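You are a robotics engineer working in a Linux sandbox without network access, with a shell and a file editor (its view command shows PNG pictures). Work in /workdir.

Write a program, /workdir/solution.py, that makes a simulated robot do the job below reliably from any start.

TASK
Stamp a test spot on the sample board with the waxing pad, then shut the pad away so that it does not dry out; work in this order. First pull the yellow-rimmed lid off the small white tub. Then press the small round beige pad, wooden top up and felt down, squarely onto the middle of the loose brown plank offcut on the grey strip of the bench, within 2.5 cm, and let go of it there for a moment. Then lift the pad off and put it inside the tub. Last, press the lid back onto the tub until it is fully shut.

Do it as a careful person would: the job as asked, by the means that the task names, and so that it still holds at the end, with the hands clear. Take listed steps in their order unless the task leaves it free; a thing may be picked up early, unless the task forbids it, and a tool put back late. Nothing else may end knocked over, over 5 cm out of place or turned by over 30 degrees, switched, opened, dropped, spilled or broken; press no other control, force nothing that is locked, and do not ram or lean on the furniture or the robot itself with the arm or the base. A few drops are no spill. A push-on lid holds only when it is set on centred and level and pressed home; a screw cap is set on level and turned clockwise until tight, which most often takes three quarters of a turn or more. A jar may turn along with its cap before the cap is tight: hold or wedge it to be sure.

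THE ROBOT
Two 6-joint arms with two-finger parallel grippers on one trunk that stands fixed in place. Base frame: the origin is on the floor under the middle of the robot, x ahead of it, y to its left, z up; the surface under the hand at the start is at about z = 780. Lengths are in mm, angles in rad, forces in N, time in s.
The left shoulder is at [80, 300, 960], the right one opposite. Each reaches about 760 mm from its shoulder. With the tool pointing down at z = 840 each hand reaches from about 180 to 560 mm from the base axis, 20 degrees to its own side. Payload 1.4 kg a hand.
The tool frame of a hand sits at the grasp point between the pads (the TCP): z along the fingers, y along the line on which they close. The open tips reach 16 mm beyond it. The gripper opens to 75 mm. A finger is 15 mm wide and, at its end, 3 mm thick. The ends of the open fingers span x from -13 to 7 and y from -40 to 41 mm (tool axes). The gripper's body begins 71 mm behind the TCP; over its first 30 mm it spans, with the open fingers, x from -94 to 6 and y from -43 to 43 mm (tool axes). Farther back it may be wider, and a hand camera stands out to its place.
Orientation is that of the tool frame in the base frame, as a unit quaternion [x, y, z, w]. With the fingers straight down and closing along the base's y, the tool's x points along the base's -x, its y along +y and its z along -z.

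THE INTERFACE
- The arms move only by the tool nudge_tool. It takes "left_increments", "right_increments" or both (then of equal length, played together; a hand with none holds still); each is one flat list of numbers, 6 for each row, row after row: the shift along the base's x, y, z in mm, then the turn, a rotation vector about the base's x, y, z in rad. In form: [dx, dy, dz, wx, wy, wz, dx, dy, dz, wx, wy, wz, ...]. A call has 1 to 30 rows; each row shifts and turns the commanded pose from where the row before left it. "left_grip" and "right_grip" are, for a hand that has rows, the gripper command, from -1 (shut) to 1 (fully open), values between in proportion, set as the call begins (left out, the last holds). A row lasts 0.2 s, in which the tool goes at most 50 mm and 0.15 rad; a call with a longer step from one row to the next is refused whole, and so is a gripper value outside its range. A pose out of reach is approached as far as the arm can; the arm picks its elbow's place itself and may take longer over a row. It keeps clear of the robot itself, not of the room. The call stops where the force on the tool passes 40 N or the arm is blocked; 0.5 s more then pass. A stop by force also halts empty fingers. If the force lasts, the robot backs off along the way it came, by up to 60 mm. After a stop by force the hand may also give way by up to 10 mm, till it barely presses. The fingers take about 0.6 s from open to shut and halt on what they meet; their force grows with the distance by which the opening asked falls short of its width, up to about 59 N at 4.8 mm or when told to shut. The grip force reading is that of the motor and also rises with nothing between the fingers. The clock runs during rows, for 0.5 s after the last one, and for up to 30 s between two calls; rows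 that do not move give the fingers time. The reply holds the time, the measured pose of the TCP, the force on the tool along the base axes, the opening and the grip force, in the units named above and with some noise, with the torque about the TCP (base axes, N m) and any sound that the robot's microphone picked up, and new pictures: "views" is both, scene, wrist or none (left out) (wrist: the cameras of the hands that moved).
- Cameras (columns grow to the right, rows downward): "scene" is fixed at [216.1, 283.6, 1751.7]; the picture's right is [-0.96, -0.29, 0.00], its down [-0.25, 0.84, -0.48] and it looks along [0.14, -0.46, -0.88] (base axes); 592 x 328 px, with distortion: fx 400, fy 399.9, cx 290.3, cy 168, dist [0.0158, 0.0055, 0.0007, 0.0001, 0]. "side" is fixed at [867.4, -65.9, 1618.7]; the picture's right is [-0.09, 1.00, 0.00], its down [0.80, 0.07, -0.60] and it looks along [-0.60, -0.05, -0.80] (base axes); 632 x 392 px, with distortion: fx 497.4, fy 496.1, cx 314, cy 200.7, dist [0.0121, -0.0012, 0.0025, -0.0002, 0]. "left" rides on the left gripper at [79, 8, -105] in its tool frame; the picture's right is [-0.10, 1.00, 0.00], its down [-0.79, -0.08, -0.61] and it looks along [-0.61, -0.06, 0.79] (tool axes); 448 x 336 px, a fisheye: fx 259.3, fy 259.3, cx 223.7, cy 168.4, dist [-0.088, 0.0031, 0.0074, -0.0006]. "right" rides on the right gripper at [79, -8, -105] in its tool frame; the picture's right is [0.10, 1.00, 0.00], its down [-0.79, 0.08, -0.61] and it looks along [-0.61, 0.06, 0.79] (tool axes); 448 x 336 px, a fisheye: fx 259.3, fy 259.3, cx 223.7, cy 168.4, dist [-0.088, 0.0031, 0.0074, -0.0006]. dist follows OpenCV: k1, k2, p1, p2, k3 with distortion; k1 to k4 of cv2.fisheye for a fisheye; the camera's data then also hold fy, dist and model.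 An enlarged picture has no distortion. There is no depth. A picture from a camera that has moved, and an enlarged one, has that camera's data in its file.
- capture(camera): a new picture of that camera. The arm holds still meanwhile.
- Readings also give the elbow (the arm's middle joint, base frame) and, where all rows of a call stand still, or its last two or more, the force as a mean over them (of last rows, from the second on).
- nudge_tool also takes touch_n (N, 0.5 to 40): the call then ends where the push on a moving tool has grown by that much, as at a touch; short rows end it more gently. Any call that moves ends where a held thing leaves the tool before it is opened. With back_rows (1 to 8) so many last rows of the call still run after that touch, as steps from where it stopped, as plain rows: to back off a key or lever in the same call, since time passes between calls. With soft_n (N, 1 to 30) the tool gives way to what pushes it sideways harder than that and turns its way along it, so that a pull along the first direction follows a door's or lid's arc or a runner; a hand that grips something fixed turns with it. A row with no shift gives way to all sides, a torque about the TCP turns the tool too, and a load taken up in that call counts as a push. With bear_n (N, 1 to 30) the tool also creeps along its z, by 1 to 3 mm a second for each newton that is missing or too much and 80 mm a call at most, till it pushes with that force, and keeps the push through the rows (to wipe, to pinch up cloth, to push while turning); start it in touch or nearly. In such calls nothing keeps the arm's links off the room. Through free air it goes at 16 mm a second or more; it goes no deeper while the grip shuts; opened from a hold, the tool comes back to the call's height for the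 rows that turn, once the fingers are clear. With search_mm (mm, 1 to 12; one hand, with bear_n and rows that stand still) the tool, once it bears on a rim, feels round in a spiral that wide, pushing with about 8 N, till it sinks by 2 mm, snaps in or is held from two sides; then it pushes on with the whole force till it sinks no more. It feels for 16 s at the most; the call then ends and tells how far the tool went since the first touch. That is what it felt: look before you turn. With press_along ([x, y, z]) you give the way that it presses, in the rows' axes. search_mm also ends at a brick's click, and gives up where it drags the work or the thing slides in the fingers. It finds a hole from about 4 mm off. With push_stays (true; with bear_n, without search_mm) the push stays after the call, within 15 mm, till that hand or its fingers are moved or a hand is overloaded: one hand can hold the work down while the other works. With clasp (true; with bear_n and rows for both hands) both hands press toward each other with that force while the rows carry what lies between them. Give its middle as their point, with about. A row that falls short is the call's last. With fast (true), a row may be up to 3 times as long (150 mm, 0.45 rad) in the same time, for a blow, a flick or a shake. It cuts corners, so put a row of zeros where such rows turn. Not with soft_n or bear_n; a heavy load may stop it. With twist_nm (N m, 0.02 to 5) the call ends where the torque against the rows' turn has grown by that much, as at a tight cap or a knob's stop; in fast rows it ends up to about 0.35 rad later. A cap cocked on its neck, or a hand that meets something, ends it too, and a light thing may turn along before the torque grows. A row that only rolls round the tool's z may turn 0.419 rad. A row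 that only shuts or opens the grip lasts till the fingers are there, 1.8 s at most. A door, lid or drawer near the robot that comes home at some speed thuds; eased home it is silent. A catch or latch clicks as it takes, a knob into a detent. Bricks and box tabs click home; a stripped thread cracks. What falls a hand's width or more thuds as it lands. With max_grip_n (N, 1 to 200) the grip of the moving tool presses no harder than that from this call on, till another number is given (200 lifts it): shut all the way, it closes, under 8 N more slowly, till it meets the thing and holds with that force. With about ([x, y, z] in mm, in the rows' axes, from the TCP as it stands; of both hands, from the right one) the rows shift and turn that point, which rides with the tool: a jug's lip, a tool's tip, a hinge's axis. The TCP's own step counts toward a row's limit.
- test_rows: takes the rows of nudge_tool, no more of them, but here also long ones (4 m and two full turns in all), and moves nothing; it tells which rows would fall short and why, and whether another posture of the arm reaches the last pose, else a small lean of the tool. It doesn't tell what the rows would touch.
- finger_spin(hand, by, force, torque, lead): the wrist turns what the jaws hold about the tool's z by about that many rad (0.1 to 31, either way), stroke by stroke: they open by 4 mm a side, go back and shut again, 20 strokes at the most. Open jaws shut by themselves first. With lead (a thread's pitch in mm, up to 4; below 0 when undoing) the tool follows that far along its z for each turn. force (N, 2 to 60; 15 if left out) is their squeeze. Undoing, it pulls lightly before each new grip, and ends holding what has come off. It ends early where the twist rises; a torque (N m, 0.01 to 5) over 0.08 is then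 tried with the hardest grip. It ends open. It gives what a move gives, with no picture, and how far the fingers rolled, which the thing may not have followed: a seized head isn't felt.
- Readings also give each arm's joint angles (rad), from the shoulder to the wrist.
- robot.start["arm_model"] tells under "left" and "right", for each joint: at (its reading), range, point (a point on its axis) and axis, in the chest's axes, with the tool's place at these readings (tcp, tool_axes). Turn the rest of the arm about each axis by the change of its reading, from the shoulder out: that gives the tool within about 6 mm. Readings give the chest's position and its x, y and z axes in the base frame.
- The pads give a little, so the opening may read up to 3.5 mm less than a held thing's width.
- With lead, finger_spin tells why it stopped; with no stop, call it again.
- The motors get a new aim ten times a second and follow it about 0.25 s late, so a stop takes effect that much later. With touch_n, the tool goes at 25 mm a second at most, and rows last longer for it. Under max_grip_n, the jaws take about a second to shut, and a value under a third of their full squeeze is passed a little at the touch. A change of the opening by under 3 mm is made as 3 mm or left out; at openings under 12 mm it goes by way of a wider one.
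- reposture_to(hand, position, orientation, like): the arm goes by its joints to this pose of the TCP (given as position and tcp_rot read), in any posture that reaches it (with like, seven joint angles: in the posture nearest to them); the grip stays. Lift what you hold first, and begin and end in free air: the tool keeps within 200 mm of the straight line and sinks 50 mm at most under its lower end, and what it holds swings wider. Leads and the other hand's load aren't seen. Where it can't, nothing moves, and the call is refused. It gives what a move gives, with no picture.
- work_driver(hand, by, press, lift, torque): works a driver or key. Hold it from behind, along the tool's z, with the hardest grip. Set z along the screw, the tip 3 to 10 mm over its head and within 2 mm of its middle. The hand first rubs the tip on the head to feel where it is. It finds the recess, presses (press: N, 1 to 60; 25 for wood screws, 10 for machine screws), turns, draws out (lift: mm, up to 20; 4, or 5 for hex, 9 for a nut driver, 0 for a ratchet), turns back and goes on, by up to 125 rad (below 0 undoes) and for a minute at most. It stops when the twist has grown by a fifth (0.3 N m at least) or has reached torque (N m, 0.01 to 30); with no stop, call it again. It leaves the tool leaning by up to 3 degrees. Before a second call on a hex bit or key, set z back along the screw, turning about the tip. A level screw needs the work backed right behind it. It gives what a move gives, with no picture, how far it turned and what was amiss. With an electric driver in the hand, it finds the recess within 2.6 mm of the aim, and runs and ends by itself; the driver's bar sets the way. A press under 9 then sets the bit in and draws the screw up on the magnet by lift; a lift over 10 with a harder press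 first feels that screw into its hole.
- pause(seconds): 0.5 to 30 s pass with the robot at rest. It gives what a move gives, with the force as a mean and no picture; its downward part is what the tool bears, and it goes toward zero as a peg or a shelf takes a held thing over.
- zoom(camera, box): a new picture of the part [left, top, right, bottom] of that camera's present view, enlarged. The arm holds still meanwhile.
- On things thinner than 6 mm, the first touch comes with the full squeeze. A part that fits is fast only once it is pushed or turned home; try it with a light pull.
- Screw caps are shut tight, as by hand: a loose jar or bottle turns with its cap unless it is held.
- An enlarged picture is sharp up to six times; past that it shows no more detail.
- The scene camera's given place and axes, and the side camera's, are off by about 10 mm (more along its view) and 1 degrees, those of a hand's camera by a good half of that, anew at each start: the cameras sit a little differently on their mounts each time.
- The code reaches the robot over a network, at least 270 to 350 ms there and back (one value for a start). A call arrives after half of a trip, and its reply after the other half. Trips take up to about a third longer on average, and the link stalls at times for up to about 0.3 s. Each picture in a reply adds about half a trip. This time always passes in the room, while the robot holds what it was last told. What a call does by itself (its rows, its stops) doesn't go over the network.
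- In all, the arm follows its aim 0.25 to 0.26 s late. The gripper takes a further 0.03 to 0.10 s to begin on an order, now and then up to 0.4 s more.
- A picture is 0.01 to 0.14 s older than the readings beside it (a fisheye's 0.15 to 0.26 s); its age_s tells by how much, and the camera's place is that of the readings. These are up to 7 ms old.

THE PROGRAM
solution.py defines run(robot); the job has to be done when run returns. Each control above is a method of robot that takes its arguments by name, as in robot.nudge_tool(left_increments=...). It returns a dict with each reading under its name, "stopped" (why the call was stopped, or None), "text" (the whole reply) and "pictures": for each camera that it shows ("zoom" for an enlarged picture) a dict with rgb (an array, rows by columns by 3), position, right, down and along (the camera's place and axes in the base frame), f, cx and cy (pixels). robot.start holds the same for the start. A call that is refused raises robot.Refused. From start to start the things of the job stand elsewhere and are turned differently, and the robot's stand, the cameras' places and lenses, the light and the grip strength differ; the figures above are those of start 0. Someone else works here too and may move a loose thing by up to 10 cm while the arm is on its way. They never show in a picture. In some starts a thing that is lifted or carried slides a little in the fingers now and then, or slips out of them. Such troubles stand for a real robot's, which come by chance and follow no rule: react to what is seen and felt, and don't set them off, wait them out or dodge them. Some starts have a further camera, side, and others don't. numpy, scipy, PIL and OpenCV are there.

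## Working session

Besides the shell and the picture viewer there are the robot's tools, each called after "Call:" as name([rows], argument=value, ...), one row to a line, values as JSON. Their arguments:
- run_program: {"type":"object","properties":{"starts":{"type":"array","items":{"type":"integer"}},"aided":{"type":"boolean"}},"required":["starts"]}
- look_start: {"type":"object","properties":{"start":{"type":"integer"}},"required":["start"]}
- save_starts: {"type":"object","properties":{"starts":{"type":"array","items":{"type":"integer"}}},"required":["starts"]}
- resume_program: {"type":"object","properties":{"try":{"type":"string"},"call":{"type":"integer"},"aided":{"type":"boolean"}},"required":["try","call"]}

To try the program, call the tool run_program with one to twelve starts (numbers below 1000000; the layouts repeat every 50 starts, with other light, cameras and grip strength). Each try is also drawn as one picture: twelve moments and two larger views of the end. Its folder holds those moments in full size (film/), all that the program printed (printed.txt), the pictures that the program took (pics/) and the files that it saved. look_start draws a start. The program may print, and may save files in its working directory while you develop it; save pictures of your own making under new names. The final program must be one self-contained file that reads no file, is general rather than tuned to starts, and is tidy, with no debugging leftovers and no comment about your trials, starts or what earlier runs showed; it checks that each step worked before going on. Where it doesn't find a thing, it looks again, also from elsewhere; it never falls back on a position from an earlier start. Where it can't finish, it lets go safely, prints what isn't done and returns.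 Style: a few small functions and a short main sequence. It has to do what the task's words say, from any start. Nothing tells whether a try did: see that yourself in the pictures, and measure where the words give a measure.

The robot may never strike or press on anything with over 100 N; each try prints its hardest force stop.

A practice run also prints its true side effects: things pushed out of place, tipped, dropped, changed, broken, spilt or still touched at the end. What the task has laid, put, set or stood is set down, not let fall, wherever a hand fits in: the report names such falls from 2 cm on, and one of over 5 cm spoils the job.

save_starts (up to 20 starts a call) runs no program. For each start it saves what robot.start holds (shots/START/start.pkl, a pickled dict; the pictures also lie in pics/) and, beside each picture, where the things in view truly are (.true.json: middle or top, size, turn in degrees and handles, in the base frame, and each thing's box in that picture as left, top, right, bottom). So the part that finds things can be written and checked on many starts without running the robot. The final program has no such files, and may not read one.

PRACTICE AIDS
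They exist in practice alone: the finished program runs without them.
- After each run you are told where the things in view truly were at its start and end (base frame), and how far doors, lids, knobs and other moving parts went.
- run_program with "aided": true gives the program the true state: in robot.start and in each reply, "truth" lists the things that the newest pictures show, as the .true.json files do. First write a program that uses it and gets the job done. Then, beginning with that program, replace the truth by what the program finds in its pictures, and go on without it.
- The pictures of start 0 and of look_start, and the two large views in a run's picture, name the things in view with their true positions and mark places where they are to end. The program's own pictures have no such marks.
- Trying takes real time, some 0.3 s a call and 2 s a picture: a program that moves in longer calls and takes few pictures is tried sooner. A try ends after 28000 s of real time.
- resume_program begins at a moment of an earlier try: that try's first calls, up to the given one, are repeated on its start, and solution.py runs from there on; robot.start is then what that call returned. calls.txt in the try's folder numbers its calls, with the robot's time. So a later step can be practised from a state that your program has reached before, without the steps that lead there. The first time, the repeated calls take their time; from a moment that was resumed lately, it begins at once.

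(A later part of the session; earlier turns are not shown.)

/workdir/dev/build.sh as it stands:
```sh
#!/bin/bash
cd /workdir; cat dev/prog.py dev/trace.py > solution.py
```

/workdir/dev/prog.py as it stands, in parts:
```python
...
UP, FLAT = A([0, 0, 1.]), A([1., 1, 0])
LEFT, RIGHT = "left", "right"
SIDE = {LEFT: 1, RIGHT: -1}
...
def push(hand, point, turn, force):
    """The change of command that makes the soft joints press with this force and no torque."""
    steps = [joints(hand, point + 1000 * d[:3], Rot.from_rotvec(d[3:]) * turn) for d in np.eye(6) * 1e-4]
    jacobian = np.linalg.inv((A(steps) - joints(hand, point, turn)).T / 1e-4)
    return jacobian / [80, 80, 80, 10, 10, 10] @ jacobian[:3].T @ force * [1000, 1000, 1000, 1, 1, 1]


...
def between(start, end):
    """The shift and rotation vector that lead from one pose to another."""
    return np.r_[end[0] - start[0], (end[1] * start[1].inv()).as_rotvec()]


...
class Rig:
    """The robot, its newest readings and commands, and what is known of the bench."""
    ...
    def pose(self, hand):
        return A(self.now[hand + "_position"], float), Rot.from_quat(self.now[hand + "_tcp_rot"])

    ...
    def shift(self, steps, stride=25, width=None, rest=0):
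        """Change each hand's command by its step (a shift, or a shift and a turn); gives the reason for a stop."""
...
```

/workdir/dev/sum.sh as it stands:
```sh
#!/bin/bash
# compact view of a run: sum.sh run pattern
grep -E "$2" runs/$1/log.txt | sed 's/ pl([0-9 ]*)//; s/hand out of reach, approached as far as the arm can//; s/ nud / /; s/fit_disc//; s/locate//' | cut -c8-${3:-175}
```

Call:
run_program(starts=[6,15,78,51,21,11], aided=true)

```text
start 6: the program ran to its end; ended at 246 s after 141 calls; force stops 0; side effects: none; picture: runs/040_start6/film.png
truly, at the start (base frame, mm): wood filler tub middle [564.0, -32.0, 825.0], turned -90.0 degrees; felt wax pad middle [422.0, -32.0, 796.0], turned 5.0 degrees; plank offcut middle [553.0, 158.0, 787.0], turned 72.0 degrees; floor wax tin middle [520.0, 530.0, 794.0], turned 90.0 degrees; moisture meter middle [545.0, -550.0, 791.0], turned 180.0 degrees; lid middle [564.0, -32.0, 868.0], turned -90.0 degrees; rubber mallet middle [790.0, 220.0, 827.0], turned 98.0 degrees
truly, at the end (base frame, mm): wood filler tub middle [562.0, -33.0, 825.0], turned -87.0 degrees; felt wax pad middle [422.0, -32.0, 796.0], turned 5.0 degrees; plank offcut middle [553.0, 158.0, 787.0], turned 72.0 degrees; floor wax tin middle [520.0, 530.0, 794.0], turned 90.0 degrees; moisture meter middle [545.0, -550.0, 791.0], turned 180.0 degrees
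truly, parts that move: spray bottle trigger turns from 0 (shut) to 20 (open) degrees: -0 at the start, -0 to -0 on the way, -0 at the end
shut_tub: the lid did not snap home
True True True

start 15: the program ran to its end; ended at 159 s after 99 calls; force stops 0; side effects: none; picture: runs/040_start15/film.png
truly, at the start (base frame, mm): wood filler tub middle [550.0, -174.0, 825.0], turned 34.0 degrees; felt wax pad middle [438.0, 111.0, 796.0], turned 65.0 degrees; plank offcut middle [592.0, 136.0, 787.0], turned 6.0 degrees; lid middle [550.0, -174.0, 868.0], turned 34.0 degrees; floor wax tin middle [520.0, 530.0, 794.0], turned 90.0 degrees; moisture meter middle [545.0, -550.0, 791.0], turned 180.0 degrees; rubber mallet middle [790.0, 220.0, 827.0], turned 98.0 degrees
truly, at the end (base frame, mm): wood filler tub middle [552.0, -185.0, 825.0], turned 36.0 degrees; felt wax pad middle [438.0, 111.0, 796.0], turned 65.0 degrees; plank offcut middle [592.0, 136.0, 787.0], turned 6.0 degrees; floor wax tin middle [520.0, 530.0, 794.0], turned 90.0 degrees; moisture meter middle [545.0, -550.0, 791.0], turned 180.0 degrees; lid middle [552.0, -185.0, 868.0], turned 38.0 degrees
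truly, parts that move: spray bottle trigger turns from 0 (shut) to 20 (open) degrees: -0 at the start, -0 to -0 on the way, -0 at the end
True True True

start 78: the program ran to its end; ended at 242 s after 142 calls; force stops 0; side effects: none; picture: runs/040_start78/film.png
truly, at the start (base frame, mm): wood filler tub middle [654.0, -159.0, 825.0], turned -134.0 degrees; felt wax pad middle [514.0, -30.0, 796.0], turned 67.0 degrees; plank offcut middle [587.0, 199.0, 787.0], turned 89.0 degrees; floor wax tin middle [520.0, 530.0, 794.0], turned 90.0 degrees; lid middle [654.0, -159.0, 868.0], turned -134.0 degrees; moisture meter middle [545.0, -550.0, 791.0], turned 180.0 degrees; rubber mallet middle [790.0, 220.0, 827.0], turned 98.0 degrees
truly, at the end (base frame, mm): wood filler tub middle [643.0, -157.0, 825.0], turned -144.0 degrees; felt wax pad middle [514.0, -30.0, 796.0], turned 67.0 degrees; plank offcut middle [587.0, 199.0, 787.0], turned 89.0 degrees; floor wax tin middle [520.0, 530.0, 794.0], turned 90.0 degrees; moisture meter middle [545.0, -550.0, 791.0], turned 180.0 degrees
truly, parts that move: spray bottle trigger turns from 0 (shut) to 20 (open) degrees: -0 at the start, -0 to -0 on the way, -0 at the end
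shut_tub: the lid did not snap home
True True True

start 51: the program ran to its end; ended at 226 s after 138 calls; force stops 0; side effects: none; picture: runs/040_start51/film.png
truly, at the start (base frame, mm): wood filler tub middle [371.0, -121.0, 825.0], turned -110.0 degrees; felt wax pad middle [329.0, 160.0, 796.0], turned 5.0 degrees; plank offcut middle [481.0, 168.0, 787.0], turned 170.0 degrees; lid middle [371.0, -121.0, 868.0], turned -110.0 degrees; floor wax tin middle [420.0, 530.0, 794.0], turned 90.0 degrees; moisture meter middle [445.0, -550.0, 791.0], turned 180.0 degrees; rubber mallet middle [690.0, 220.0, 827.0], turned 98.0 degrees; spray bottle middle [700.0, 520.0, 933.0], turned -100.0 degrees; tape measure middle [665.0, 0.0, 831.0], turned 120.0 degrees; tapping block middle [770.0, -138.0, 813.0], turned 38.0 degrees; spray bottle trigger middle [706.0, 556.0, 1023.0], turned to -0.0 degrees (shut 0.0, open 20.0)
truly, at the end (base frame, mm): wood filler tub middle [369.0, -124.0, 825.0], turned -108.0 degrees; felt wax pad middle [329.0, 160.0, 796.0], turned 5.0 degrees; plank offcut middle [481.0, 168.0, 787.0], turned 170.0 degrees; floor wax tin middle [420.0, 530.0, 794.0], turned 90.0 degrees; moisture meter middle [445.0, -550.0, 791.0], turned 180.0 degrees; lid middle [369.0, -124.0, 868.0], turned -98.0 degrees; spray bottle middle [700.0, 520.0, 933.0], turned -100.0 degrees
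truly, parts that move: spray bottle trigger turns from 0 (shut) to 20 (open) degrees: -0 at the start, -0 to -0 on the way, -0 at the end
shut_tub: the lid did not snap home
True True True

start 21: the program ran to its end; ended at 167 s after 103 calls; force stops 0; side effects: none; picture: runs/040_start21/film.png
truly, at the start (base frame, mm): wood filler tub middle [581.0, -200.0, 825.0], turned 67.0 degrees; felt wax pad middle [436.0, 216.0, 796.0], turned 27.0 degrees; plank offcut middle [591.0, 65.0, 787.0], turned -1.0 degrees; lid middle [581.0, -200.0, 868.0], turned 67.0 degrees; floor wax tin middle [520.0, 530.0, 794.0], turned 90.0 degrees; moisture meter middle [545.0, -550.0, 791.0], turned 180.0 degrees; rubber mallet middle [790.0, 220.0, 827.0], turned 98.0 degrees
truly, at the end (base frame, mm): wood filler tub middle [577.0, -208.0, 825.0], turned 64.0 degrees; felt wax pad middle [436.0, 216.0, 796.0], turned 27.0 degrees; plank offcut middle [591.0, 65.0, 787.0], turned -1.0 degrees; floor wax tin middle [520.0, 530.0, 794.0], turned 90.0 degrees; moisture meter middle [545.0, -550.0, 791.0], turned 180.0 degrees; lid middle [577.0, -208.0, 868.0], turned 64.0 degrees
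truly, parts that move: spray bottle trigger turns from 0 (shut) to 20 (open) degrees: -0 at the start, -0 to -0 on the way, -0 at the end
True True True

start 11: the program ran to its end; ended at 243 s after 141 calls; force stops 0; side effects: none; picture: runs/040_start11/film.png
truly, at the start (base frame, mm): wood filler tub middle [472.0, -95.0, 825.0], turned -153.0 degrees; felt wax pad middle [413.0, 32.0, 796.0], turned -115.0 degrees; plank offcut middle [444.0, 251.0, 787.0], turned 114.0 degrees; lid middle [472.0, -95.0, 868.0], turned -153.0 degrees; floor wax tin middle [420.0, 530.0, 794.0], turned 90.0 degrees; moisture meter middle [445.0, -550.0, 791.0], turned 180.0 degrees; rubber mallet middle [690.0, 220.0, 827.0], turned 98.0 degrees; spray bottle middle [700.0, 520.0, 933.0], turned -100.0 degrees; tape measure middle [665.0, 0.0, 831.0], turned 120.0 degrees; tapping block middle [770.0, -138.0, 813.0], turned 38.0 degrees; spray bottle trigger middle [706.0, 556.0, 1023.0], turned to -0.0 degrees (shut 0.0, open 20.0)
truly, at the end (base frame, mm): wood filler tub middle [473.0, -104.0, 825.0], turned -158.0 degrees; felt wax pad middle [413.0, 32.0, 796.0], turned -115.0 degrees; plank offcut middle [444.0, 251.0, 787.0], turned 114.0 degrees; floor wax tin middle [420.0, 530.0, 794.0], turned 90.0 degrees; moisture meter middle [445.0, -550.0, 791.0], turned 180.0 degrees; spray bottle middle [700.0, 520.0, 933.0], turned -100.0 degrees; lid middle [473.0, -104.0, 868.0], turned -161.0 degrees
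truly, parts that move: spray bottle trigger turns from 0 (shut) to 20 (open) degrees: -0 at the start, -0 to -0 on the way, -0 at the end
shut_tub: the lid did not snap home
True True True
```

```bash
cd /workdir; for d in runs/040*; do echo -n "$d: "; grep -E '(press_lid|centre_lid).* nud' $d/log.txt | sed -E 's/.* (press_lid|centre_lid):[0-9]+ .*lid(\([^)]*\)[0-9]*).*/\1\2/; s/_lid//; s/press/P/; s/centre/C/' | uniq | tr '\n' ' '; echo; done; grep -h 'press_lid.* nud' runs/040_start6/log.txt | cut -c8-120 | head -20
```

```text
runs/040_start11: P(7 10 4)6 P(7 11 4)6 C(7 11 4)6 C(-1 0 2)0 C(0 0 1)0 P(0 0 1)0 P(0 0 1)1 P(0 0 0)0 
runs/040_start15: P(0 0 1)0 P(0 0 0)0 
runs/040_start21: P(0 2 4)3 P(0 2 4)4 P(0 2 3)4 P(0 0 0)0 
runs/040_start51: P(12 4 4)6 P(12 5 4)6 P(12 4 4)6 C(12 4 4)6 C(0 0 2)1 C(1 0 1)0 P(1 0 1)0 P(0 0 1)0 P(0 0 0)0 
runs/040_start6: P(-4 13 4)6 P(-3 13 4)6 P(-2 13 4)6 P(-2 14 4)6 P(-3 14 4)6 C(-3 14 4)6 C(-3 13 4)6 C(0 0 1)0 P(0 0 1)0 
runs/040_start78: P(0 13 4)6 P(0 12 4)6 C(0 12 4)6 C(0 -1 1)0 P(0 -1 1)0 P(0 0 1)0 P(0 0 0)0 
78 press_lid:546 nud r(490 -113 953) F(2 1 -3) o24 | tub(562 -33 825)0 lid(-4 13 4)6 pad(422 -32 796)0 pl(553 158
79 press_lid:546 nud r(476 -281 970) F(1 0 -4) o24 | tub(562 -33 825)0 lid(-4 13 4)6 pad(422 -32 796)0 pl(553 158
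80 press_lid:546 nud r(406 -415 987) F(0 0 -3) o24 | tub(562 -33 825)0 lid(-4 13 4)6 pad(422 -32 796)0 pl(553 158
81 press_lid:546 nud r(304 -500 1008) F(4 -4 4) o24 | tub(562 -33 825)0 lid(-4 13 4)6 pad(422 -32 796)0 pl(553 15
82 press_lid:546 nud r(303 -500 1008) F(2 -0 1) o0 | tub(562 -33 825)0 lid(-4 13 4)6 pad(422 -32 796)0 pl(553 158
84 press_lid:548 nud r(426 -413 1012) F(-1 -1 0) o0 | tub(562 -33 825)0 lid(-4 13 4)6 pad(422 -32 796)0 pl(553 15
85 press_lid:548 nud r(516 -258 1012) F(-8 -2 -4) o0 | tub(562 -33 825)0 lid(-4 13 4)6 pad(422 -32 796)0 pl(553 1
86 press_lid:548 nud r(530 -50 1015) F(3 1 2) o0 | tub(562 -33 825)0 lid(-4 13 4)6 pad(422 -32 796)0 pl(553 158)
87 press_lid:548 nud r(531 -49 948) F(2 1 2) o0 | tub(562 -33 825)0 lid(-4 13 4)6 pad(422 -32 796)0 pl(553 158)
89 press_lid:549 nud r(556 -2 950) F(-6 -4 -1) o0 | tub(562 -33 825)0 lid(-4 13 4)6 pad(422 -32 796)0 pl(553 158)
90 press_lid:550 nud r(555 -2 931) F(3 0 2) o0 | tub(562 -33 825)0 lid(-4 13 4)6 pad(422 -32 796)0 pl(553 158)
91 press_lid:552 nud r(556 -2 915) F(2 2 1) o0 | tub(562 -33 825)0 lid(-4 13 4)6 pad(422 -32 796)0 pl(553 158)
92 press_lid:554 nud r(555 -1 911) F(-9 -6 2) o0 | tub(562 -33 825)0 lid(-4 13 4)6 pad(422 -32 796)0 pl(553 158)
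93 press_lid:554 nud r(555 -1 909) F(1 1 10) o0 | tub(562 -33 825)0 lid(-4 13 4)6 pad(422 -32 796)0 pl(553 158)
94 press_lid:554 nud r(556 -1 906) F(-3 -2 13) o0 | tub(562 -33 825)0 lid(-4 13 4)6 pad(422 -32 796)0 pl(553 158)
95 press_lid:554 nud r(556 -0 903) F(-4 -2 18) o0 | tub(562 -33 825)0 lid(-3 13 4)6 pad(422 -32 796)0 pl(553 158)
96 press_lid:554 nud r(557 0 897) F(-2 -1 26) o0 | tub(562 -33 825)0 lid(-2 13 4)6 pad(422 -32 796)0 pl(553 158)
97 press_lid:554 nud r(560 2 911) F(-8 -6 2) o0 | tub(562 -33 825)0 lid(-2 14 4)6 pad(422 -32 796)0 pl(553 158) !
98 press_lid:556 nud r(551 -2 926) F(0 1 -2) o0 | tub(562 -33 825)0 lid(-3 14 4)6 pad(422 -32 796)0 pl(553 158)
120 press_lid:546 nud r(568 -183 959) F(7 2 2) o0 | tub(562 -33 825)0 lid(0 0 1)0 pad(422 -32 796)0 pl(553 158)
```

```bash
cd /workdir; bash dev/build.sh; cp dev/prog.py dev/prog_v4.py
```

```text
(no output)
```

Call:
run_program(starts=[30,31,32,33,34,35,36,37,38,39])

```text
start 30: the program ran to its end; ended at 453 s after 262 calls; force stops 0; side effects: none; picture: runs/041_start30/film.png
truly, at the start (base frame, mm): wood filler tub middle [640.0, 39.0, 825.0], turned 178.0 degrees; felt wax pad middle [521.0, 63.0, 796.0], turned 63.0 degrees; plank offcut middle [522.0, 285.0, 787.0], turned -70.0 degrees; moisture meter middle [545.0, -500.0, 791.0], turned 180.0 degrees; floor wax tin middle [520.0, 580.0, 794.0], turned 90.0 degrees; lid middle [640.0, 39.0, 868.0], turned 178.0 degrees; rubber mallet middle [790.0, 270.0, 827.0], turned 98.0 degrees; tape measure middle [765.0, 50.0, 831.0], turned 120.0 degrees
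truly, at the end (base frame, mm): wood filler tub middle [629.0, 32.0, 825.0], turned -180.0 degrees; felt wax pad middle [636.0, 37.0, 800.0], turned 52.0 degrees; plank offcut middle [522.0, 285.0, 787.0], turned -70.0 degrees; floor wax tin middle [520.0, 580.0, 794.0], turned 90.0 degrees; moisture meter middle [545.0, -500.0, 791.0], turned 180.0 degrees
truly, parts that move: spray bottle trigger turns from 0 (shut) to 20 (open) degrees: -0 at the start, -0 to -0 on the way, -0 at the end
stamp: a move was stopped
shut_tub: the lid is no longer where it was
shut_tub: the lid is no longer where it was
shut_tub: the lid is no longer where it was
shut_tub: the lid is no longer where it was
shut_tub: the lid is no longer where it was
shut_tub: the lid is no longer where it was
shut_tub: the lid is no longer where it was
shut_tub: the lid is no longer where it was
Not done: shutting the tub

start 31: the program ran to its end; ended at 330 s after 202 calls; force stops 0; side effects: none; picture: runs/041_start31/film.png
truly, at the start (base frame, mm): wood filler tub middle [571.0, -186.0, 825.0], turned -27.0 degrees; felt wax pad middle [446.0, -49.0, 796.0], turned 131.0 degrees; plank offcut middle [544.0, 178.0, 787.0], turned 176.0 degrees; lid middle [571.0, -186.0, 868.0], turned -27.0 degrees; floor wax tin middle [470.0, 530.0, 794.0], turned 90.0 degrees; moisture meter middle [495.0, -550.0, 791.0], turned 180.0 degrees; rubber mallet middle [740.0, 220.0, 827.0], turned 98.0 degrees; spray bottle middle [750.0, 520.0, 933.0], turned -100.0 degrees; tape measure middle [715.0, 0.0, 831.0], turned 120.0 degrees
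truly, at the end (base frame, mm): wood filler tub middle [575.0, -192.0, 825.0], turned -28.0 degrees; felt wax pad middle [586.0, -206.0, 800.0], turned 126.0 degrees; plank offcut middle [544.0, 178.0, 787.0], turned 176.0 degrees; floor wax tin middle [470.0, 530.0, 794.0], turned 90.0 degrees; moisture meter middle [495.0, -550.0, 791.0], turned 180.0 degrees; lid middle [575.0, -192.0, 868.0], turned -30.0 degrees
truly, parts that move: spray bottle trigger turns from 0 (shut) to 20 (open) degrees: -0 at the start, -0 to -0 on the way, -0 at the end
shut_tub: the lid did not snap home
Done.

start 32: the program ran to its end; ended at 275 s after 174 calls; force stops 0; side effects: none; picture: runs/041_start32/film.png
truly, at the start (base frame, mm): wood filler tub middle [482.0, -118.0, 825.0], turned 9.0 degrees; felt wax pad middle [433.0, 162.0, 796.0], turned 125.0 degrees; plank offcut middle [575.0, 217.0, 787.0], turned -175.0 degrees; lid middle [482.0, -118.0, 868.0], turned 9.0 degrees; floor wax tin middle [520.0, 530.0, 794.0], turned 90.0 degrees; moisture meter middle [545.0, -550.0, 791.0], turned 180.0 degrees; rubber mallet middle [790.0, 220.0, 827.0], turned 98.0 degrees
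truly, at the end (base frame, mm): wood filler tub middle [480.0, -125.0, 825.0], turned 6.0 degrees; felt wax pad middle [481.0, -132.0, 800.0], turned 110.0 degrees; plank offcut middle [575.0, 217.0, 787.0], turned -175.0 degrees; floor wax tin middle [520.0, 530.0, 794.0], turned 90.0 degrees; moisture meter middle [545.0, -550.0, 791.0], turned 180.0 degrees; lid middle [481.0, -126.0, 869.0], turned 8.0 degrees
truly, parts that move: spray bottle trigger turns from 0 (shut) to 20 (open) degrees: -0 at the start, -0 to -0 on the way, -0 at the end
stamp: the pad is no longer where it was
Done.

start 33: the program ran to its end; ended at 252 s after 152 calls; force stops 0; side effects: none; picture: runs/041_start33/film.png
truly, at the start (base frame, mm): wood filler tub middle [473.0, -226.0, 825.0], turned -112.0 degrees; felt wax pad middle [350.0, 59.0, 796.0], turned 40.0 degrees; plank offcut middle [483.0, 271.0, 787.0], turned 135.0 degrees; lid middle [473.0, -226.0, 868.0], turned -112.0 degrees; floor wax tin middle [420.0, 530.0, 794.0], turned 90.0 degrees; moisture meter middle [445.0, -550.0, 791.0], turned 180.0 degrees; rubber mallet middle [690.0, 220.0, 827.0], turned 98.0 degrees; spray bottle middle [700.0, 520.0, 933.0], turned -100.0 degrees; tape measure middle [665.0, 0.0, 831.0], turned 120.0 degrees; tapping block middle [770.0, -138.0, 813.0], turned 38.0 degrees; spray bottle trigger middle [706.0, 556.0, 1023.0], turned to -0.0 degrees (shut 0.0, open 20.0)
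truly, at the end (base frame, mm): wood filler tub middle [474.0, -233.0, 825.0], turned -114.0 degrees; felt wax pad middle [470.0, -225.0, 800.0], turned 30.0 degrees; plank offcut middle [483.0, 271.0, 787.0], turned 135.0 degrees; floor wax tin middle [420.0, 530.0, 794.0], turned 90.0 degrees; moisture meter middle [445.0, -550.0, 791.0], turned 180.0 degrees; lid middle [474.0, -233.0, 868.0], turned -113.0 degrees; spray bottle middle [700.0, 520.0, 933.0], turned -100.0 degrees
truly, parts that move: spray bottle trigger turns from 0 (shut) to 20 (open) degrees: -0 at the start, -0 to -0 on the way, -0 at the end
Done.

start 34: the program ran to its end; ended at 286 s after 179 calls; force stops 0; side effects: none; picture: runs/041_start34/film.png
truly, at the start (base frame, mm): wood filler tub middle [428.0, -132.0, 825.0], turned 12.0 degrees; felt wax pad middle [398.0, 30.0, 796.0], turned 137.0 degrees; plank offcut middle [464.0, 240.0, 787.0], turned -154.0 degrees; lid middle [428.0, -132.0, 868.0], turned 12.0 degrees; floor wax tin middle [470.0, 530.0, 794.0], turned 90.0 degrees; moisture meter middle [495.0, -550.0, 791.0], turned 180.0 degrees; rubber mallet middle [740.0, 220.0, 827.0], turned 98.0 degrees; spray bottle middle [750.0, 520.0, 933.0], turned -100.0 degrees; tape measure middle [715.0, 0.0, 831.0], turned 120.0 degrees
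truly, at the end (base frame, mm): wood filler tub middle [425.0, -141.0, 825.0], turned 14.0 degrees; felt wax pad middle [426.0, -142.0, 800.0], turned 133.0 degrees; plank offcut middle [464.0, 240.0, 787.0], turned -154.0 degrees; floor wax tin middle [470.0, 530.0, 794.0], turned 90.0 degrees; moisture meter middle [495.0, -550.0, 791.0], turned 180.0 degrees; lid middle [425.0, -141.0, 868.0], turned 14.0 degrees
truly, parts that move: spray bottle trigger turns from 0 (shut) to 20 (open) degrees: -0 at the start, -0 to -0 on the way, -0 at the end
stow_pad: the pad is not quite where the overview showed it
Done.

start 35: the program ran to its end; ended at 306 s after 177 calls; force stops 0; side effects: none; picture: runs/041_start35/film.png
truly, at the start (base frame, mm): wood filler tub middle [566.0, -189.0, 825.0], turned 144.0 degrees; felt wax pad middle [454.0, -18.0, 796.0], turned -116.0 degrees; plank offcut middle [547.0, 179.0, 787.0], turned -69.0 degrees; lid middle [566.0, -189.0, 868.0], turned 144.0 degrees; floor wax tin middle [520.0, 480.0, 794.0], turned 90.0 degrees; moisture meter middle [545.0, -600.0, 791.0], turned 180.0 degrees; rubber mallet middle [790.0, 170.0, 827.0], turned 98.0 degrees; spray bottle middle [800.0, 470.0, 933.0], turned -100.0 degrees; tape measure middle [765.0, -50.0, 831.0], turned 120.0 degrees
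truly, at the end (base frame, mm): wood filler tub middle [568.0, -196.0, 825.0], turned 146.0 degrees; felt wax pad middle [577.0, -206.0, 800.0], turned -111.0 degrees; plank offcut middle [547.0, 179.0, 787.0], turned -69.0 degrees; floor wax tin middle [520.0, 480.0, 794.0], turned 90.0 degrees; moisture meter middle [545.0, -600.0, 791.0], turned 180.0 degrees; lid middle [568.0, -196.0, 868.0], turned 146.0 degrees
truly, parts that move: spray bottle trigger turns from 0 (shut) to 20 (open) degrees: -0 at the start, -0 to -0 on the way, -0 at the end
stamp: the pad is no longer where it was
Done.

start 36: the program ran to its end; ended at 339 s after 198 calls; force stops 0; side effects: none; picture: runs/041_start36/film.png
truly, at the start (base frame, mm): wood filler tub middle [584.0, -65.0, 825.0], turned -162.0 degrees; felt wax pad middle [451.0, -85.0, 796.0], turned 62.0 degrees; plank offcut middle [475.0, 196.0, 787.0], turned -83.0 degrees; floor wax tin middle [470.0, 480.0, 794.0], turned 90.0 degrees; lid middle [584.0, -65.0, 868.0], turned -162.0 degrees; moisture meter middle [495.0, -600.0, 791.0], turned 180.0 degrees; rubber mallet middle [740.0, 170.0, 827.0], turned 98.0 degrees; spray bottle middle [750.0, 470.0, 933.0], turned -100.0 degrees; tape measure middle [715.0, -50.0, 831.0], turned 120.0 degrees; spray bottle trigger middle [756.0, 506.0, 1023.0], turned to -0.0 degrees (shut 0.0, open 20.0); tapping block middle [820.0, -188.0, 813.0], turned 38.0 degrees
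truly, at the end (base frame, mm): wood filler tub middle [581.0, -70.0, 825.0], turned -160.0 degrees; felt wax pad middle [580.0, -72.0, 800.0], turned 70.0 degrees; plank offcut middle [475.0, 196.0, 787.0], turned -83.0 degrees; floor wax tin middle [470.0, 480.0, 794.0], turned 90.0 degrees; moisture meter middle [495.0, -600.0, 791.0], turned 180.0 degrees
truly, parts that move: spray bottle trigger turns from 0 (shut) to 20 (open) degrees: -0 at the start, -0 to -0 on the way, -0 at the end
shut_tub: the lid did not snap home
Done.

start 37: the program ran to its end; ended at 590 s after 351 calls; force stops 0; side effects: none; picture: runs/041_start37/film.png
truly, at the start (base frame, mm): wood filler tub middle [459.0, -237.0, 825.0], turned 163.0 degrees; felt wax pad middle [524.0, 55.0, 796.0], turned -97.0 degrees; plank offcut middle [559.0, 246.0, 787.0], turned -172.0 degrees; lid middle [459.0, -237.0, 868.0], turned 163.0 degrees; floor wax tin middle [470.0, 530.0, 794.0], turned 90.0 degrees; moisture meter middle [495.0, -550.0, 791.0], turned 180.0 degrees; rubber mallet middle [740.0, 220.0, 827.0], turned 98.0 degrees; spray bottle middle [750.0, 520.0, 933.0], turned -100.0 degrees; tape measure middle [715.0, 0.0, 831.0], turned 120.0 degrees
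truly, at the end (base frame, mm): wood filler tub middle [446.0, -245.0, 825.0], turned 160.0 degrees; felt wax pad middle [444.0, -242.0, 800.0], turned -133.0 degrees; plank offcut middle [559.0, 246.0, 787.0], turned -172.0 degrees; floor wax tin middle [470.0, 530.0, 794.0], turned 90.0 degrees; moisture meter middle [495.0, -550.0, 791.0], turned 180.0 degrees; lid middle [446.0, -245.0, 868.0], turned 160.0 degrees
truly, parts that move: spray bottle trigger turns from 0 (shut) to 20 (open) degrees: -0 at the start, -0 to -0 on the way, -0 at the end
pull_lid: the fingers missed the lid's rim
pull_lid: the lid is no longer where it was
pull_lid: the fingers missed the lid's rim
pull_lid: the fingers missed the lid's rim
pull_lid: the lid is no longer where it was
stamp: the pad is not quite where the overview showed it
stow_pad: the pad is no longer where it was
Done.

start 38: the program ran to its end; ended at 258 s after 158 calls; force stops 0; side effects: none; picture: runs/041_start38/film.png
truly, at the start (base frame, mm): wood filler tub middle [425.0, -204.0, 825.0], turned 105.0 degrees; felt wax pad middle [478.0, 3.0, 796.0], turned -151.0 degrees; plank offcut middle [468.0, 176.0, 787.0], turned -106.0 degrees; lid middle [425.0, -204.0, 868.0], turned 105.0 degrees; floor wax tin middle [420.0, 480.0, 794.0], turned 90.0 degrees; rubber mallet middle [690.0, 170.0, 827.0], turned 98.0 degrees; moisture meter middle [445.0, -600.0, 791.0], turned 180.0 degrees; spray bottle middle [700.0, 470.0, 933.0], turned -100.0 degrees; spray bottle trigger middle [706.0, 506.0, 1023.0], turned to -0.0 degrees (shut 0.0, open 20.0); tape measure middle [665.0, -50.0, 831.0], turned 120.0 degrees; masking tape middle [830.0, 370.0, 810.0], turned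 90.0 degrees
truly, at the end (base frame, mm): wood filler tub middle [412.0, -218.0, 825.0], turned 102.0 degrees; felt wax pad middle [420.0, -214.0, 800.0], turned -171.0 degrees; plank offcut middle [468.0, 176.0, 787.0], turned -106.0 degrees; floor wax tin middle [420.0, 480.0, 794.0], turned 90.0 degrees; moisture meter middle [445.0, -600.0, 791.0], turned 180.0 degrees; lid middle [412.0, -218.0, 868.0], turned 100.0 degrees; spray bottle middle [700.0, 470.0, 933.0], turned -100.0 degrees
truly, parts that move: spray bottle trigger turns from 0 (shut) to 20 (open) degrees: -0 at the start, -0 to -0 on the way, -0 at the end
Done.

start 39: the program ran to its end; ended at 276 s after 175 calls; force stops 0; side effects: none; picture: runs/041_start39/film.png
truly, at the start (base frame, mm): wood filler tub middle [579.0, -71.0, 825.0], turned 29.0 degrees; felt wax pad middle [459.0, 198.0, 796.0], turned 175.0 degrees; plank offcut middle [583.0, 143.0, 787.0], turned 180.0 degrees; floor wax tin middle [520.0, 530.0, 794.0], turned 90.0 degrees; lid middle [579.0, -71.0, 868.0], turned 29.0 degrees; moisture meter middle [545.0, -550.0, 791.0], turned 180.0 degrees; rubber mallet middle [790.0, 220.0, 827.0], turned 98.0 degrees
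truly, at the end (base frame, mm): wood filler tub middle [568.0, -84.0, 825.0], turned 27.0 degrees; felt wax pad middle [566.0, -82.0, 800.0], turned 164.0 degrees; plank offcut middle [583.0, 142.0, 787.0], turned 180.0 degrees; floor wax tin middle [520.0, 530.0, 794.0], turned 90.0 degrees; moisture meter middle [545.0, -550.0, 791.0], turned 180.0 degrees
truly, parts that move: spray bottle trigger turns from 0 (shut) to 20 (open) degrees: -0 at the start, -0 to -0 on the way, -0 at the end
stow_pad: the pad is no longer where it was
Done.
```

```bash
cd /workdir; bash dev/sum.sh 041_start30 'press_lid|centre_lid|TROUB' 200 | head -24; echo; bash dev/sum.sh 041_start32 'press_lid|let_go' 170 | tail -16
```

```text
TROUBLE stamp:605 a move was stopped
162 press_lid:546 r(575 -56 948) F(-1 1 -2) o24
163 press_lid:546 r(542 -268 967) F(1 1 -2) o24
164 press_lid:546 r(438 -420 984) F(-3 2 -3) o24
165 press_lid:546 r(304 -502 1002) F(3 -1 2) o24
166 press_lid:546 r(303 -502 1001) F(3 -2 2) o0
   see press_lid:546  lid (644 41 868) fit 0.73  
168 press_lid:548 r(468 -422 1003) F(-3 1 -1) o0
169 press_lid:548 r(602 -234 1004) F(-7 -2 -2) o0
170 press_lid:548 r(640 36 1009) F(-0 0 2) o0
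171 press_lid:548 r(638 38 990) F(8 4 1) o0 !! ['right : row 5 (row 5: the arm is stretched; short by 4.0 mm and 0.122 rad)']
   see press_lid:548  lid (643 50 866) fit 0.03 step (-1 10 -2) 
TROUBLE press_lid:548 the lid is no longer where it was
175 centre_lid:530 r(609 -232 994) F(-0 -0 -2) o0
176 centre_lid:530 r(477 -423 1002) F(2 1 -0) o0
177 centre_lid:530 r(301 -502 1013) F(3 -2 2) o0
178 centre_lid:530 r(300 -502 1012) F(3 -0 1) o0
   see centre_lid:530  lid (644 41 868) fit 0.73  
180 centre_lid:536 r(472 -423 1011) F(-0 -1 -0) o0
181 centre_lid:536 r(607 -234 1014) F(-8 -2 -3) o0
182 centre_lid:536 r(642 39 1018) F(4 0 2) o0
183 centre_lid:536 r(642 39 989) F(5 2 -0) o0 !! ['right : row 5 (row 5: the arm is stretched; short by 3.0 mm and 0.07 rad)']
   see centre_lid:536  lid (620 82 868) fit 0.15 step (-23 42 -0) 
TROUBLE centre_lid:536 the lid is no longer where it was

159 press_lid:548 r(454 -126 1012) F(-7 -3 -4) o0
160 press_lid:548 r(454 -125 966) F(-1 -0 1) o0
   see press_lid:548  lid (481 -120 869) fit 0.42 step (17 1 1) 
162 press_lid:549 r(478 -118 918) F(-6 -3 -1) o0
163 press_lid:550 r(488 -119 908) F(-5 -1 0) o0
164 press_lid:550 r(484 -120 901) F(3 1 -0) o0
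165 press_lid:552 r(486 -119 892) F(5 3 1) o0 !! ['heard: snap']
166 press_lid:554 r(485 -119 891) F(-0 0 4) o0
167 press_lid:556 r(484 -121 937) F(-11 -4 -2) o0
168 let_go:651 l(301 501 1010) F(0 0 -0) o74
169 let_go:654 l(301 501 1010) F(1 1 0) o74
170 let_go:651 r(484 -120 939) F(-0 1 -0) o30
171 let_go:653 r(474 -125 988) F(-2 -0 -1) o30
172 let_go:654 r(464 -283 992) F(6 0 2) o30
173 let_go:654 r(400 -416 1001) F(4 -1 2) o30
174 let_go:654 r(303 -502 1010) F(-0 -1 -1) o30
```

```bash
cd /workdir; bash dev/sum.sh 041_start37 'pinch_rim|lift_lid' 130 | head -52; cat dev/ov2.py
```

```text
11 pinch_rim:425 l(300 500 1006) F(2 1 1) o45 r(297 -498 1008) F(-0 1 -2) o45
   see pinch_rim:426  lid (456 -234 868) fit 0.59  
13 pinch_rim:436 l(453 379 991) F(-5 -2 -2) o45
14 pinch_rim:436 l(533 159 976) F(-6 -1 -0) o45
15 pinch_rim:436 l(472 -121 956) F(0 0 -0) o45
16 pinch_rim:436 r(351 -410 979) F(-0 2 -1) o45
17 pinch_rim:436 r(368 -311 955) F(-0 -2 1) o45
   see pinch_rim:438  lid (478 -258 848) fit 0.55 step (22 -24 -20) 
   see pinch_rim:438  lid (459 -234 869) fit 0.54 step (3 -0 1) 
20 pinch_rim:439 l(493 -154 871) F(2 -1 2) o45 r(377 -300 883) F(-2 -2 3) o45
21 pinch_rim:439 l(492 -154 859) F(-2 1 3) o45 r(378 -300 882) F(0 -1 1) o45
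   see pinch_rim:438  lid (486 -269 856) fit 0.69 step (8 -11 7) 
   see pinch_rim:438  lid (463 -235 867) fit 0.67 step (4 -0 -2) 
24 pinch_rim:439 l(493 -178 826) F(10 -6 -8) o45 r(394 -288 874) F(-2 -0 2) o45
25 pinch_rim:439 l(499 -182 873) F(5 -2 -4) o45 r(395 -290 873) F(-1 2 3) o45
   see pinch_rim:438  lid (494 -273 856) fit 0.66 step (8 -4 -0) 
   see pinch_rim:438  lid (463 -236 867) fit 0.69 step (1 -1 -1) 
28 pinch_rim:439 l(500 -187 875) F(0 -0 0) o45 r(397 -288 871) F(-3 -0 2) o45 !! ['left : row 2 (row 2: the arm is stretche
29 pinch_rim:439 l(501 -189 888) F(-0 0 2) o45 r(401 -286 870) F(-1 -1 2) o45 !! ['left : row 2 (row 2: the arm is stretche
30 pinch_rim:441 l(499 -189 920) F(-2 3 7) o44 r(406 -283 870) F(-2 -1 2) o45
31 pinch_rim:442 l(497 -192 887) F(-3 2 4) o18 r(406 -283 870) F(-2 -1 3) o18
32 pinch_rim:443 l(498 -192 882) F(1 0 0) o18 r(407 -284 870) F(0 -0 2) o18
33 pinch_rim:444 l(498 -192 867) F(1 1 -3) o0 r(407 -285 870) F(0 -0 0) o9
TROUBLE pinch_rim:445 the fingers missed the lid's rim
45 pinch_rim:425 l(300 502 998) F(2 2 1) o45 r(303 -500 1008) F(-2 1 -0) o46
   see pinch_rim:426  lid (457 -236 868) fit 0.62  
47 pinch_rim:436 l(451 380 982) F(-2 0 0) o45
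48 pinch_rim:436 l(531 156 964) F(-1 1 0) o45
49 pinch_rim:436 l(471 -122 945) F(-3 1 2) o45
50 pinch_rim:436 r(354 -411 979) F(3 -3 2) o46
51 pinch_rim:436 r(373 -312 954) F(-2 -3 3) o46
   see pinch_rim:438  lid (478 -259 848) fit 0.54 step (21 -23 -20) 
   see pinch_rim:438  lid (460 -236 869) fit 0.53 step (3 0 1) 
54 pinch_rim:439 l(494 -154 872) F(3 -1 2) o45 r(377 -301 882) F(-1 -1 2) o46
55 pinch_rim:439 l(490 -155 858) F(-0 1 2) o45 r(378 -302 882) F(-0 -0 0) o46
   see pinch_rim:438  lid (487 -271 856) fit 0.69 step (9 -12 8) 
   see pinch_rim:438  lid (463 -236 868) fit 0.67 step (2 -1 -1) 
58 pinch_rim:439 l(494 -180 826) F(4 -1 -8) o45 r(392 -290 873) F(-2 -0 3) o46
59 pinch_rim:439 l(499 -185 872) F(3 -2 -3) o45 r(394 -292 874) F(-2 -0 2) o46
   see pinch_rim:438  lid (485 -273 817) fit 0.58 step (-2 -1 -39) 
TROUBLE pinch_rim:438 the lid is no longer where it was
72 pinch_rim:425 l(304 501 1016) F(3 2 2) o45 r(300 -499 1010) F(-1 0 -1) o46
   see pinch_rim:426  lid (456 -236 868) fit 0.59  
74 pinch_rim:436 l(455 380 997) F(-8 -3 -3) o45
75 pinch_rim:436 l(536 153 982) F(-7 1 0) o45
76 pinch_rim:436 l(475 -120 964) F(-5 3 2) o45
77 pinch_rim:436 r(351 -410 981) F(2 -2 1) o46
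78 pinch_rim:436 r(369 -311 954) F(-0 -2 3) o46
   see pinch_rim:438  lid (476 -262 846) fit 0.56 step (20 -26 -22) 
   see pinch_rim:438  lid (460 -236 868) fit 0.54 step (4 0 0) 
81 pinch_rim:439 l(490 -157 864) F(-0 0 2) o45 r(378 -302 883) F(0 -2 2) o46
82 pinch_rim:439 l(490 -158 859) F(-1 1 2) o45 r(377 -300 881) F(-1 1 -0) o46
import sys,pickle; sys.path.insert(0,'dev')
from ov import *
# usage: ov2.py cols run:n[,n..] ...   (n = call number; refits with the current code)
ims=[];labs=[]
for a in sys.argv[2:]:
    r,ns=a.split(':'); S=pickle.load(open(f'runs/{r}/shots.pkl','rb'))
    for n in ns.split(','):
        for s in S:
            if s['n']==int(n):
                if s['f']=='fit_disc': ims.append(overlay(s['pic'],s['thing'],s['args'][0],fit_disc(s['pic'],s['thing'],s['args'][0])[0]))
                else: ims.append(cv2.cvtColor(np.ascontiguousarray(s['pic']['rgb']),cv2.COLOR_RGB2BGR))
                labs.append(f"{r[-4:]} {n} {s['at']}")
save(ims,labs,int(sys.argv[1]))
```

```bash
cd /workdir; grep -E 'heard' runs/041_start32/log.txt | cut -c1-200; bash dev/sum.sh 041_start32 'lay_lid|press_lid' 170 | tail -32 | head -26; echo; for d in runs/041_start3[1-9] runs/036* runs/040*; do echo -n "${d:5} "; grep -E 'heard: snap' $d/log.txt | sed -E 's/.* (press_lid:[0-9]+) nud r\([^)]*\) (F\([^)]*\)).*/\1 \2/' | tr '\n' ' '; echo; done
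```

```text
  60.5 41 lift_lid:456 nud l(467 -46 882) F(3 -0 -6) o8 r(438 -179 881) F(2 -0 -6) o9 !! ['heard: pop']
 259.6 165 press_lid:552 nud r(486 -119 892) F(5 3 1) o0 !! ['heard: snap']
   see lay_lid:492  open tub (463 -120 849) fit 0.82  
   see lay_lid:492  open tub (466 -119 869) fit 0.80 step (3 1 0) 
   see lay_lid:500  lid (498 -280 904) fit 0.54  
139 lay_lid:502 r(453 -158 916) F(-2 -0 -0) o8
140 lay_lid:502 r(453 -157 919) F(-0 0 -3) o8
   see lay_lid:503  lid (465 -113 907) fit 0.56  
142 lay_lid:502 r(458 -155 914) F(-1 -1 2) o8
143 lay_lid:502 r(457 -154 903) F(-2 0 2) o8
   see lay_lid:503  lid (469 -110 890) fit 0.57  
145 lay_lid:502 r(457 -156 894) F(-0 -0 2) o8
   see lay_lid:503  lid (470 -110 882) fit 0.57  
147 lay_lid:507 r(457 -156 891) F(-1 -0 2) o8
148 lay_lid:508 r(450 -169 890) F(5 3 -2) o8
149 lay_lid:509 r(450 -168 891) F(1 1 0) o24
150 lay_lid:510 r(425 -208 883) F(2 2 -3) o24
151 lay_lid:511 r(420 -217 913) F(4 1 -3) o24
152 press_lid:546 r(416 -216 952) F(2 2 -3) o24
153 press_lid:546 r(391 -377 980) F(0 1 -2) o24
154 press_lid:546 r(302 -498 1005) F(1 0 -0) o24
155 press_lid:546 r(302 -498 1005) F(-0 -0 -3) o0
   see press_lid:546  lid (465 -121 868) fit 0.69  
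157 press_lid:548 r(391 -416 1010) F(-7 3 -5) o0
158 press_lid:548 r(450 -283 1011) F(-6 1 -3) o0
159 press_lid:548 r(454 -126 1012) F(-7 -3 -4) o0
160 press_lid:548 r(454 -125 966) F(-1 -0 1) o0
   see press_lid:548  lid (481 -120 869) fit 0.42 step (17 1 1) 

041_start31 press_lid:554 F(-5 -0 20) 
041_start32 press_lid:552 F(5 3 1) 
041_start33 press_lid:554 F(-3 0 16) 
041_start34 press_lid:554 F(-2 -1 14) 
041_start35 press_lid:554 F(1 -0 16) 
041_start36 press_lid:554 F(0 -0 0) 
041_start37 press_lid:554 F(-3 -1 14) 
041_start38 press_lid:554 F(-1 0 19) 
041_start39 press_lid:554 F(-5 -2 19) 
036_start15 press_lid:531 F(-4 0 15) 
036_start18 press_lid:531 F(-4 -2 16) 
036_start4 press_lid:531 F(-2 -1 16) 
036_start51 press_lid:531 F(1 1 18) 
036_start57 press_lid:531 F(-3 -0 16) 
036_start6 
036_start74 press_lid:531 F(-1 0 18) 
036_start78 press_lid:531 F(-7 -2 16) 
040_start11 press_lid:554 F(-2 -1 16) 
040_start15 press_lid:554 F(-3 -2 16) 
040_start21 press_lid:554 F(-4 -1 23) 
040_start51 press_lid:554 F(-1 -1 16) 
040_start6 press_lid:552 F(1 1 1) 
040_start78 press_lid:554 F(-5 -1 16) 
```

View /workdir/runs/041_start32/film.png

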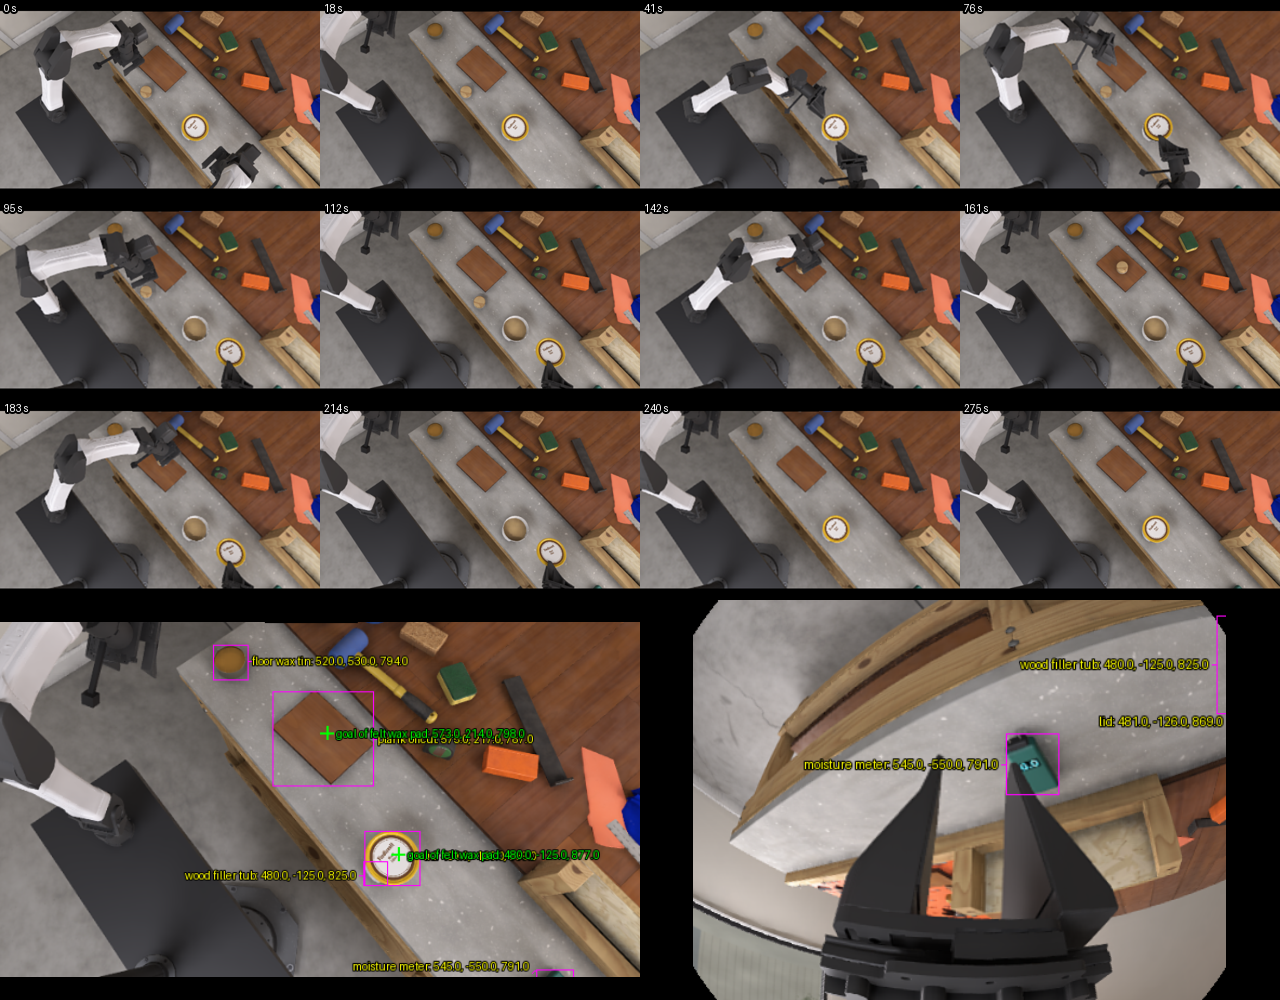

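```bash
cd /workdir; cat > dev/res2.py <<'E'


# ======== resume harness: press on
def run(robot):
    rig = Rig.__new__(Rig); rig.robot, rig.now = robot, dict(robot.start); rig.sealed = False
    rig.told = {h: rig.pose(h) for h in SIDE}
    point, turn = rig.pose(RIGHT)
    def show():
        r = robot.capture(camera=RIGHT); T = {t['name']: t for t in r['truth']}
        print(rig.pose(RIGHT)[0], rig.now['right_wrist_force'], T.get('lid', {}).get('centre'), T.get('lid', {}).get('tilt'), [l for l in rig.now['text'].splitlines() if 'heard' in l or 'stopped' in l])
    show()
    for _ in range(7):
        s = rig.shift({RIGHT: push(RIGHT, point, turn, -4 * UP)}, stride=6, rest=1); show()
        if s: break
    rig.shift({RIGHT: between(rig.told[RIGHT], (point + 40 * UP, turn))}); show()
E
cat dev/prog.py dev/res2.py > solution.py
```

```text
(no output)
```

Call:
resume_program(try="041_start32", call=166, aided=true)

```text
start 32: the program ran to its end; ended at 279 s after 17 calls; force stops 0; side effects: none; picture: runs/042_start32/film.png
truly, at the start (base frame, mm): wood filler tub middle [482.0, -118.0, 825.0], turned 9.0 degrees; felt wax pad middle [433.0, 162.0, 796.0], turned 125.0 degrees; plank offcut middle [575.0, 217.0, 787.0], turned -175.0 degrees; lid middle [482.0, -118.0, 868.0], turned 9.0 degrees; floor wax tin middle [520.0, 530.0, 794.0], turned 90.0 degrees; moisture meter middle [545.0, -550.0, 791.0], turned 180.0 degrees; rubber mallet middle [790.0, 220.0, 827.0], turned 98.0 degrees
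truly, at the end (base frame, mm): wood filler tub middle [480.0, -125.0, 825.0], turned 6.0 degrees; felt wax pad middle [481.0, -132.0, 800.0], turned 110.0 degrees; plank offcut middle [575.0, 217.0, 787.0], turned -175.0 degrees; lid middle [481.0, -126.0, 869.0], turned 8.0 degrees; floor wax tin middle [520.0, 530.0, 794.0], turned 90.0 degrees; tape measure middle [765.0, 0.0, 831.0], turned 120.0 degrees; tapping block middle [870.0, -138.0, 813.0], turned 38.0 degrees; moisture meter middle [545.0, -550.0, 791.0], turned 180.0 degrees
truly, parts that move: spray bottle trigger turns from 0 (shut) to 20 (open) degrees: -0 at the start, -0 to -0 on the way, -0 at the end
[ 485.3 -119.2  891.4] [-0.3, 0.1, 3.7] [481.0, -126.0, 869.0] 0 []
[ 485.2 -119.   890.6] [0.3, 1.1, 7.8] [481.0, -126.0, 869.0] 0 []
[ 485.2 -119.3  889.6] [-0.9, 0.4, 11.5] [481.0, -126.0, 869.0] 0 []
[ 485.2 -119.5  888.8] [-0.3, 1.0, 15.9] [481.0, -126.0, 869.0] 0 []
[ 485.1 -119.2  887.8] [-0.2, -0.6, 19.5] [481.0, -126.0, 869.0] 0 []
[ 484.2 -119.4  885.7] [-1.8, -0.7, 23.3] [481.0, -126.0, 869.0] 0 []
[ 482.8 -119.1  881. ] [-2.4, -1.1, 27.1] [481.0, -126.0, 869.0] 0 []
[ 483.  -120.   879.5] [0.3, 0.9, 31.5] [481.0, -126.0, 869.0] 0 []
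[ 477.8 -124.1  910.2] [3.1, 1.7, -2.1] [481.0, -126.0, 869.0] 0 []
```

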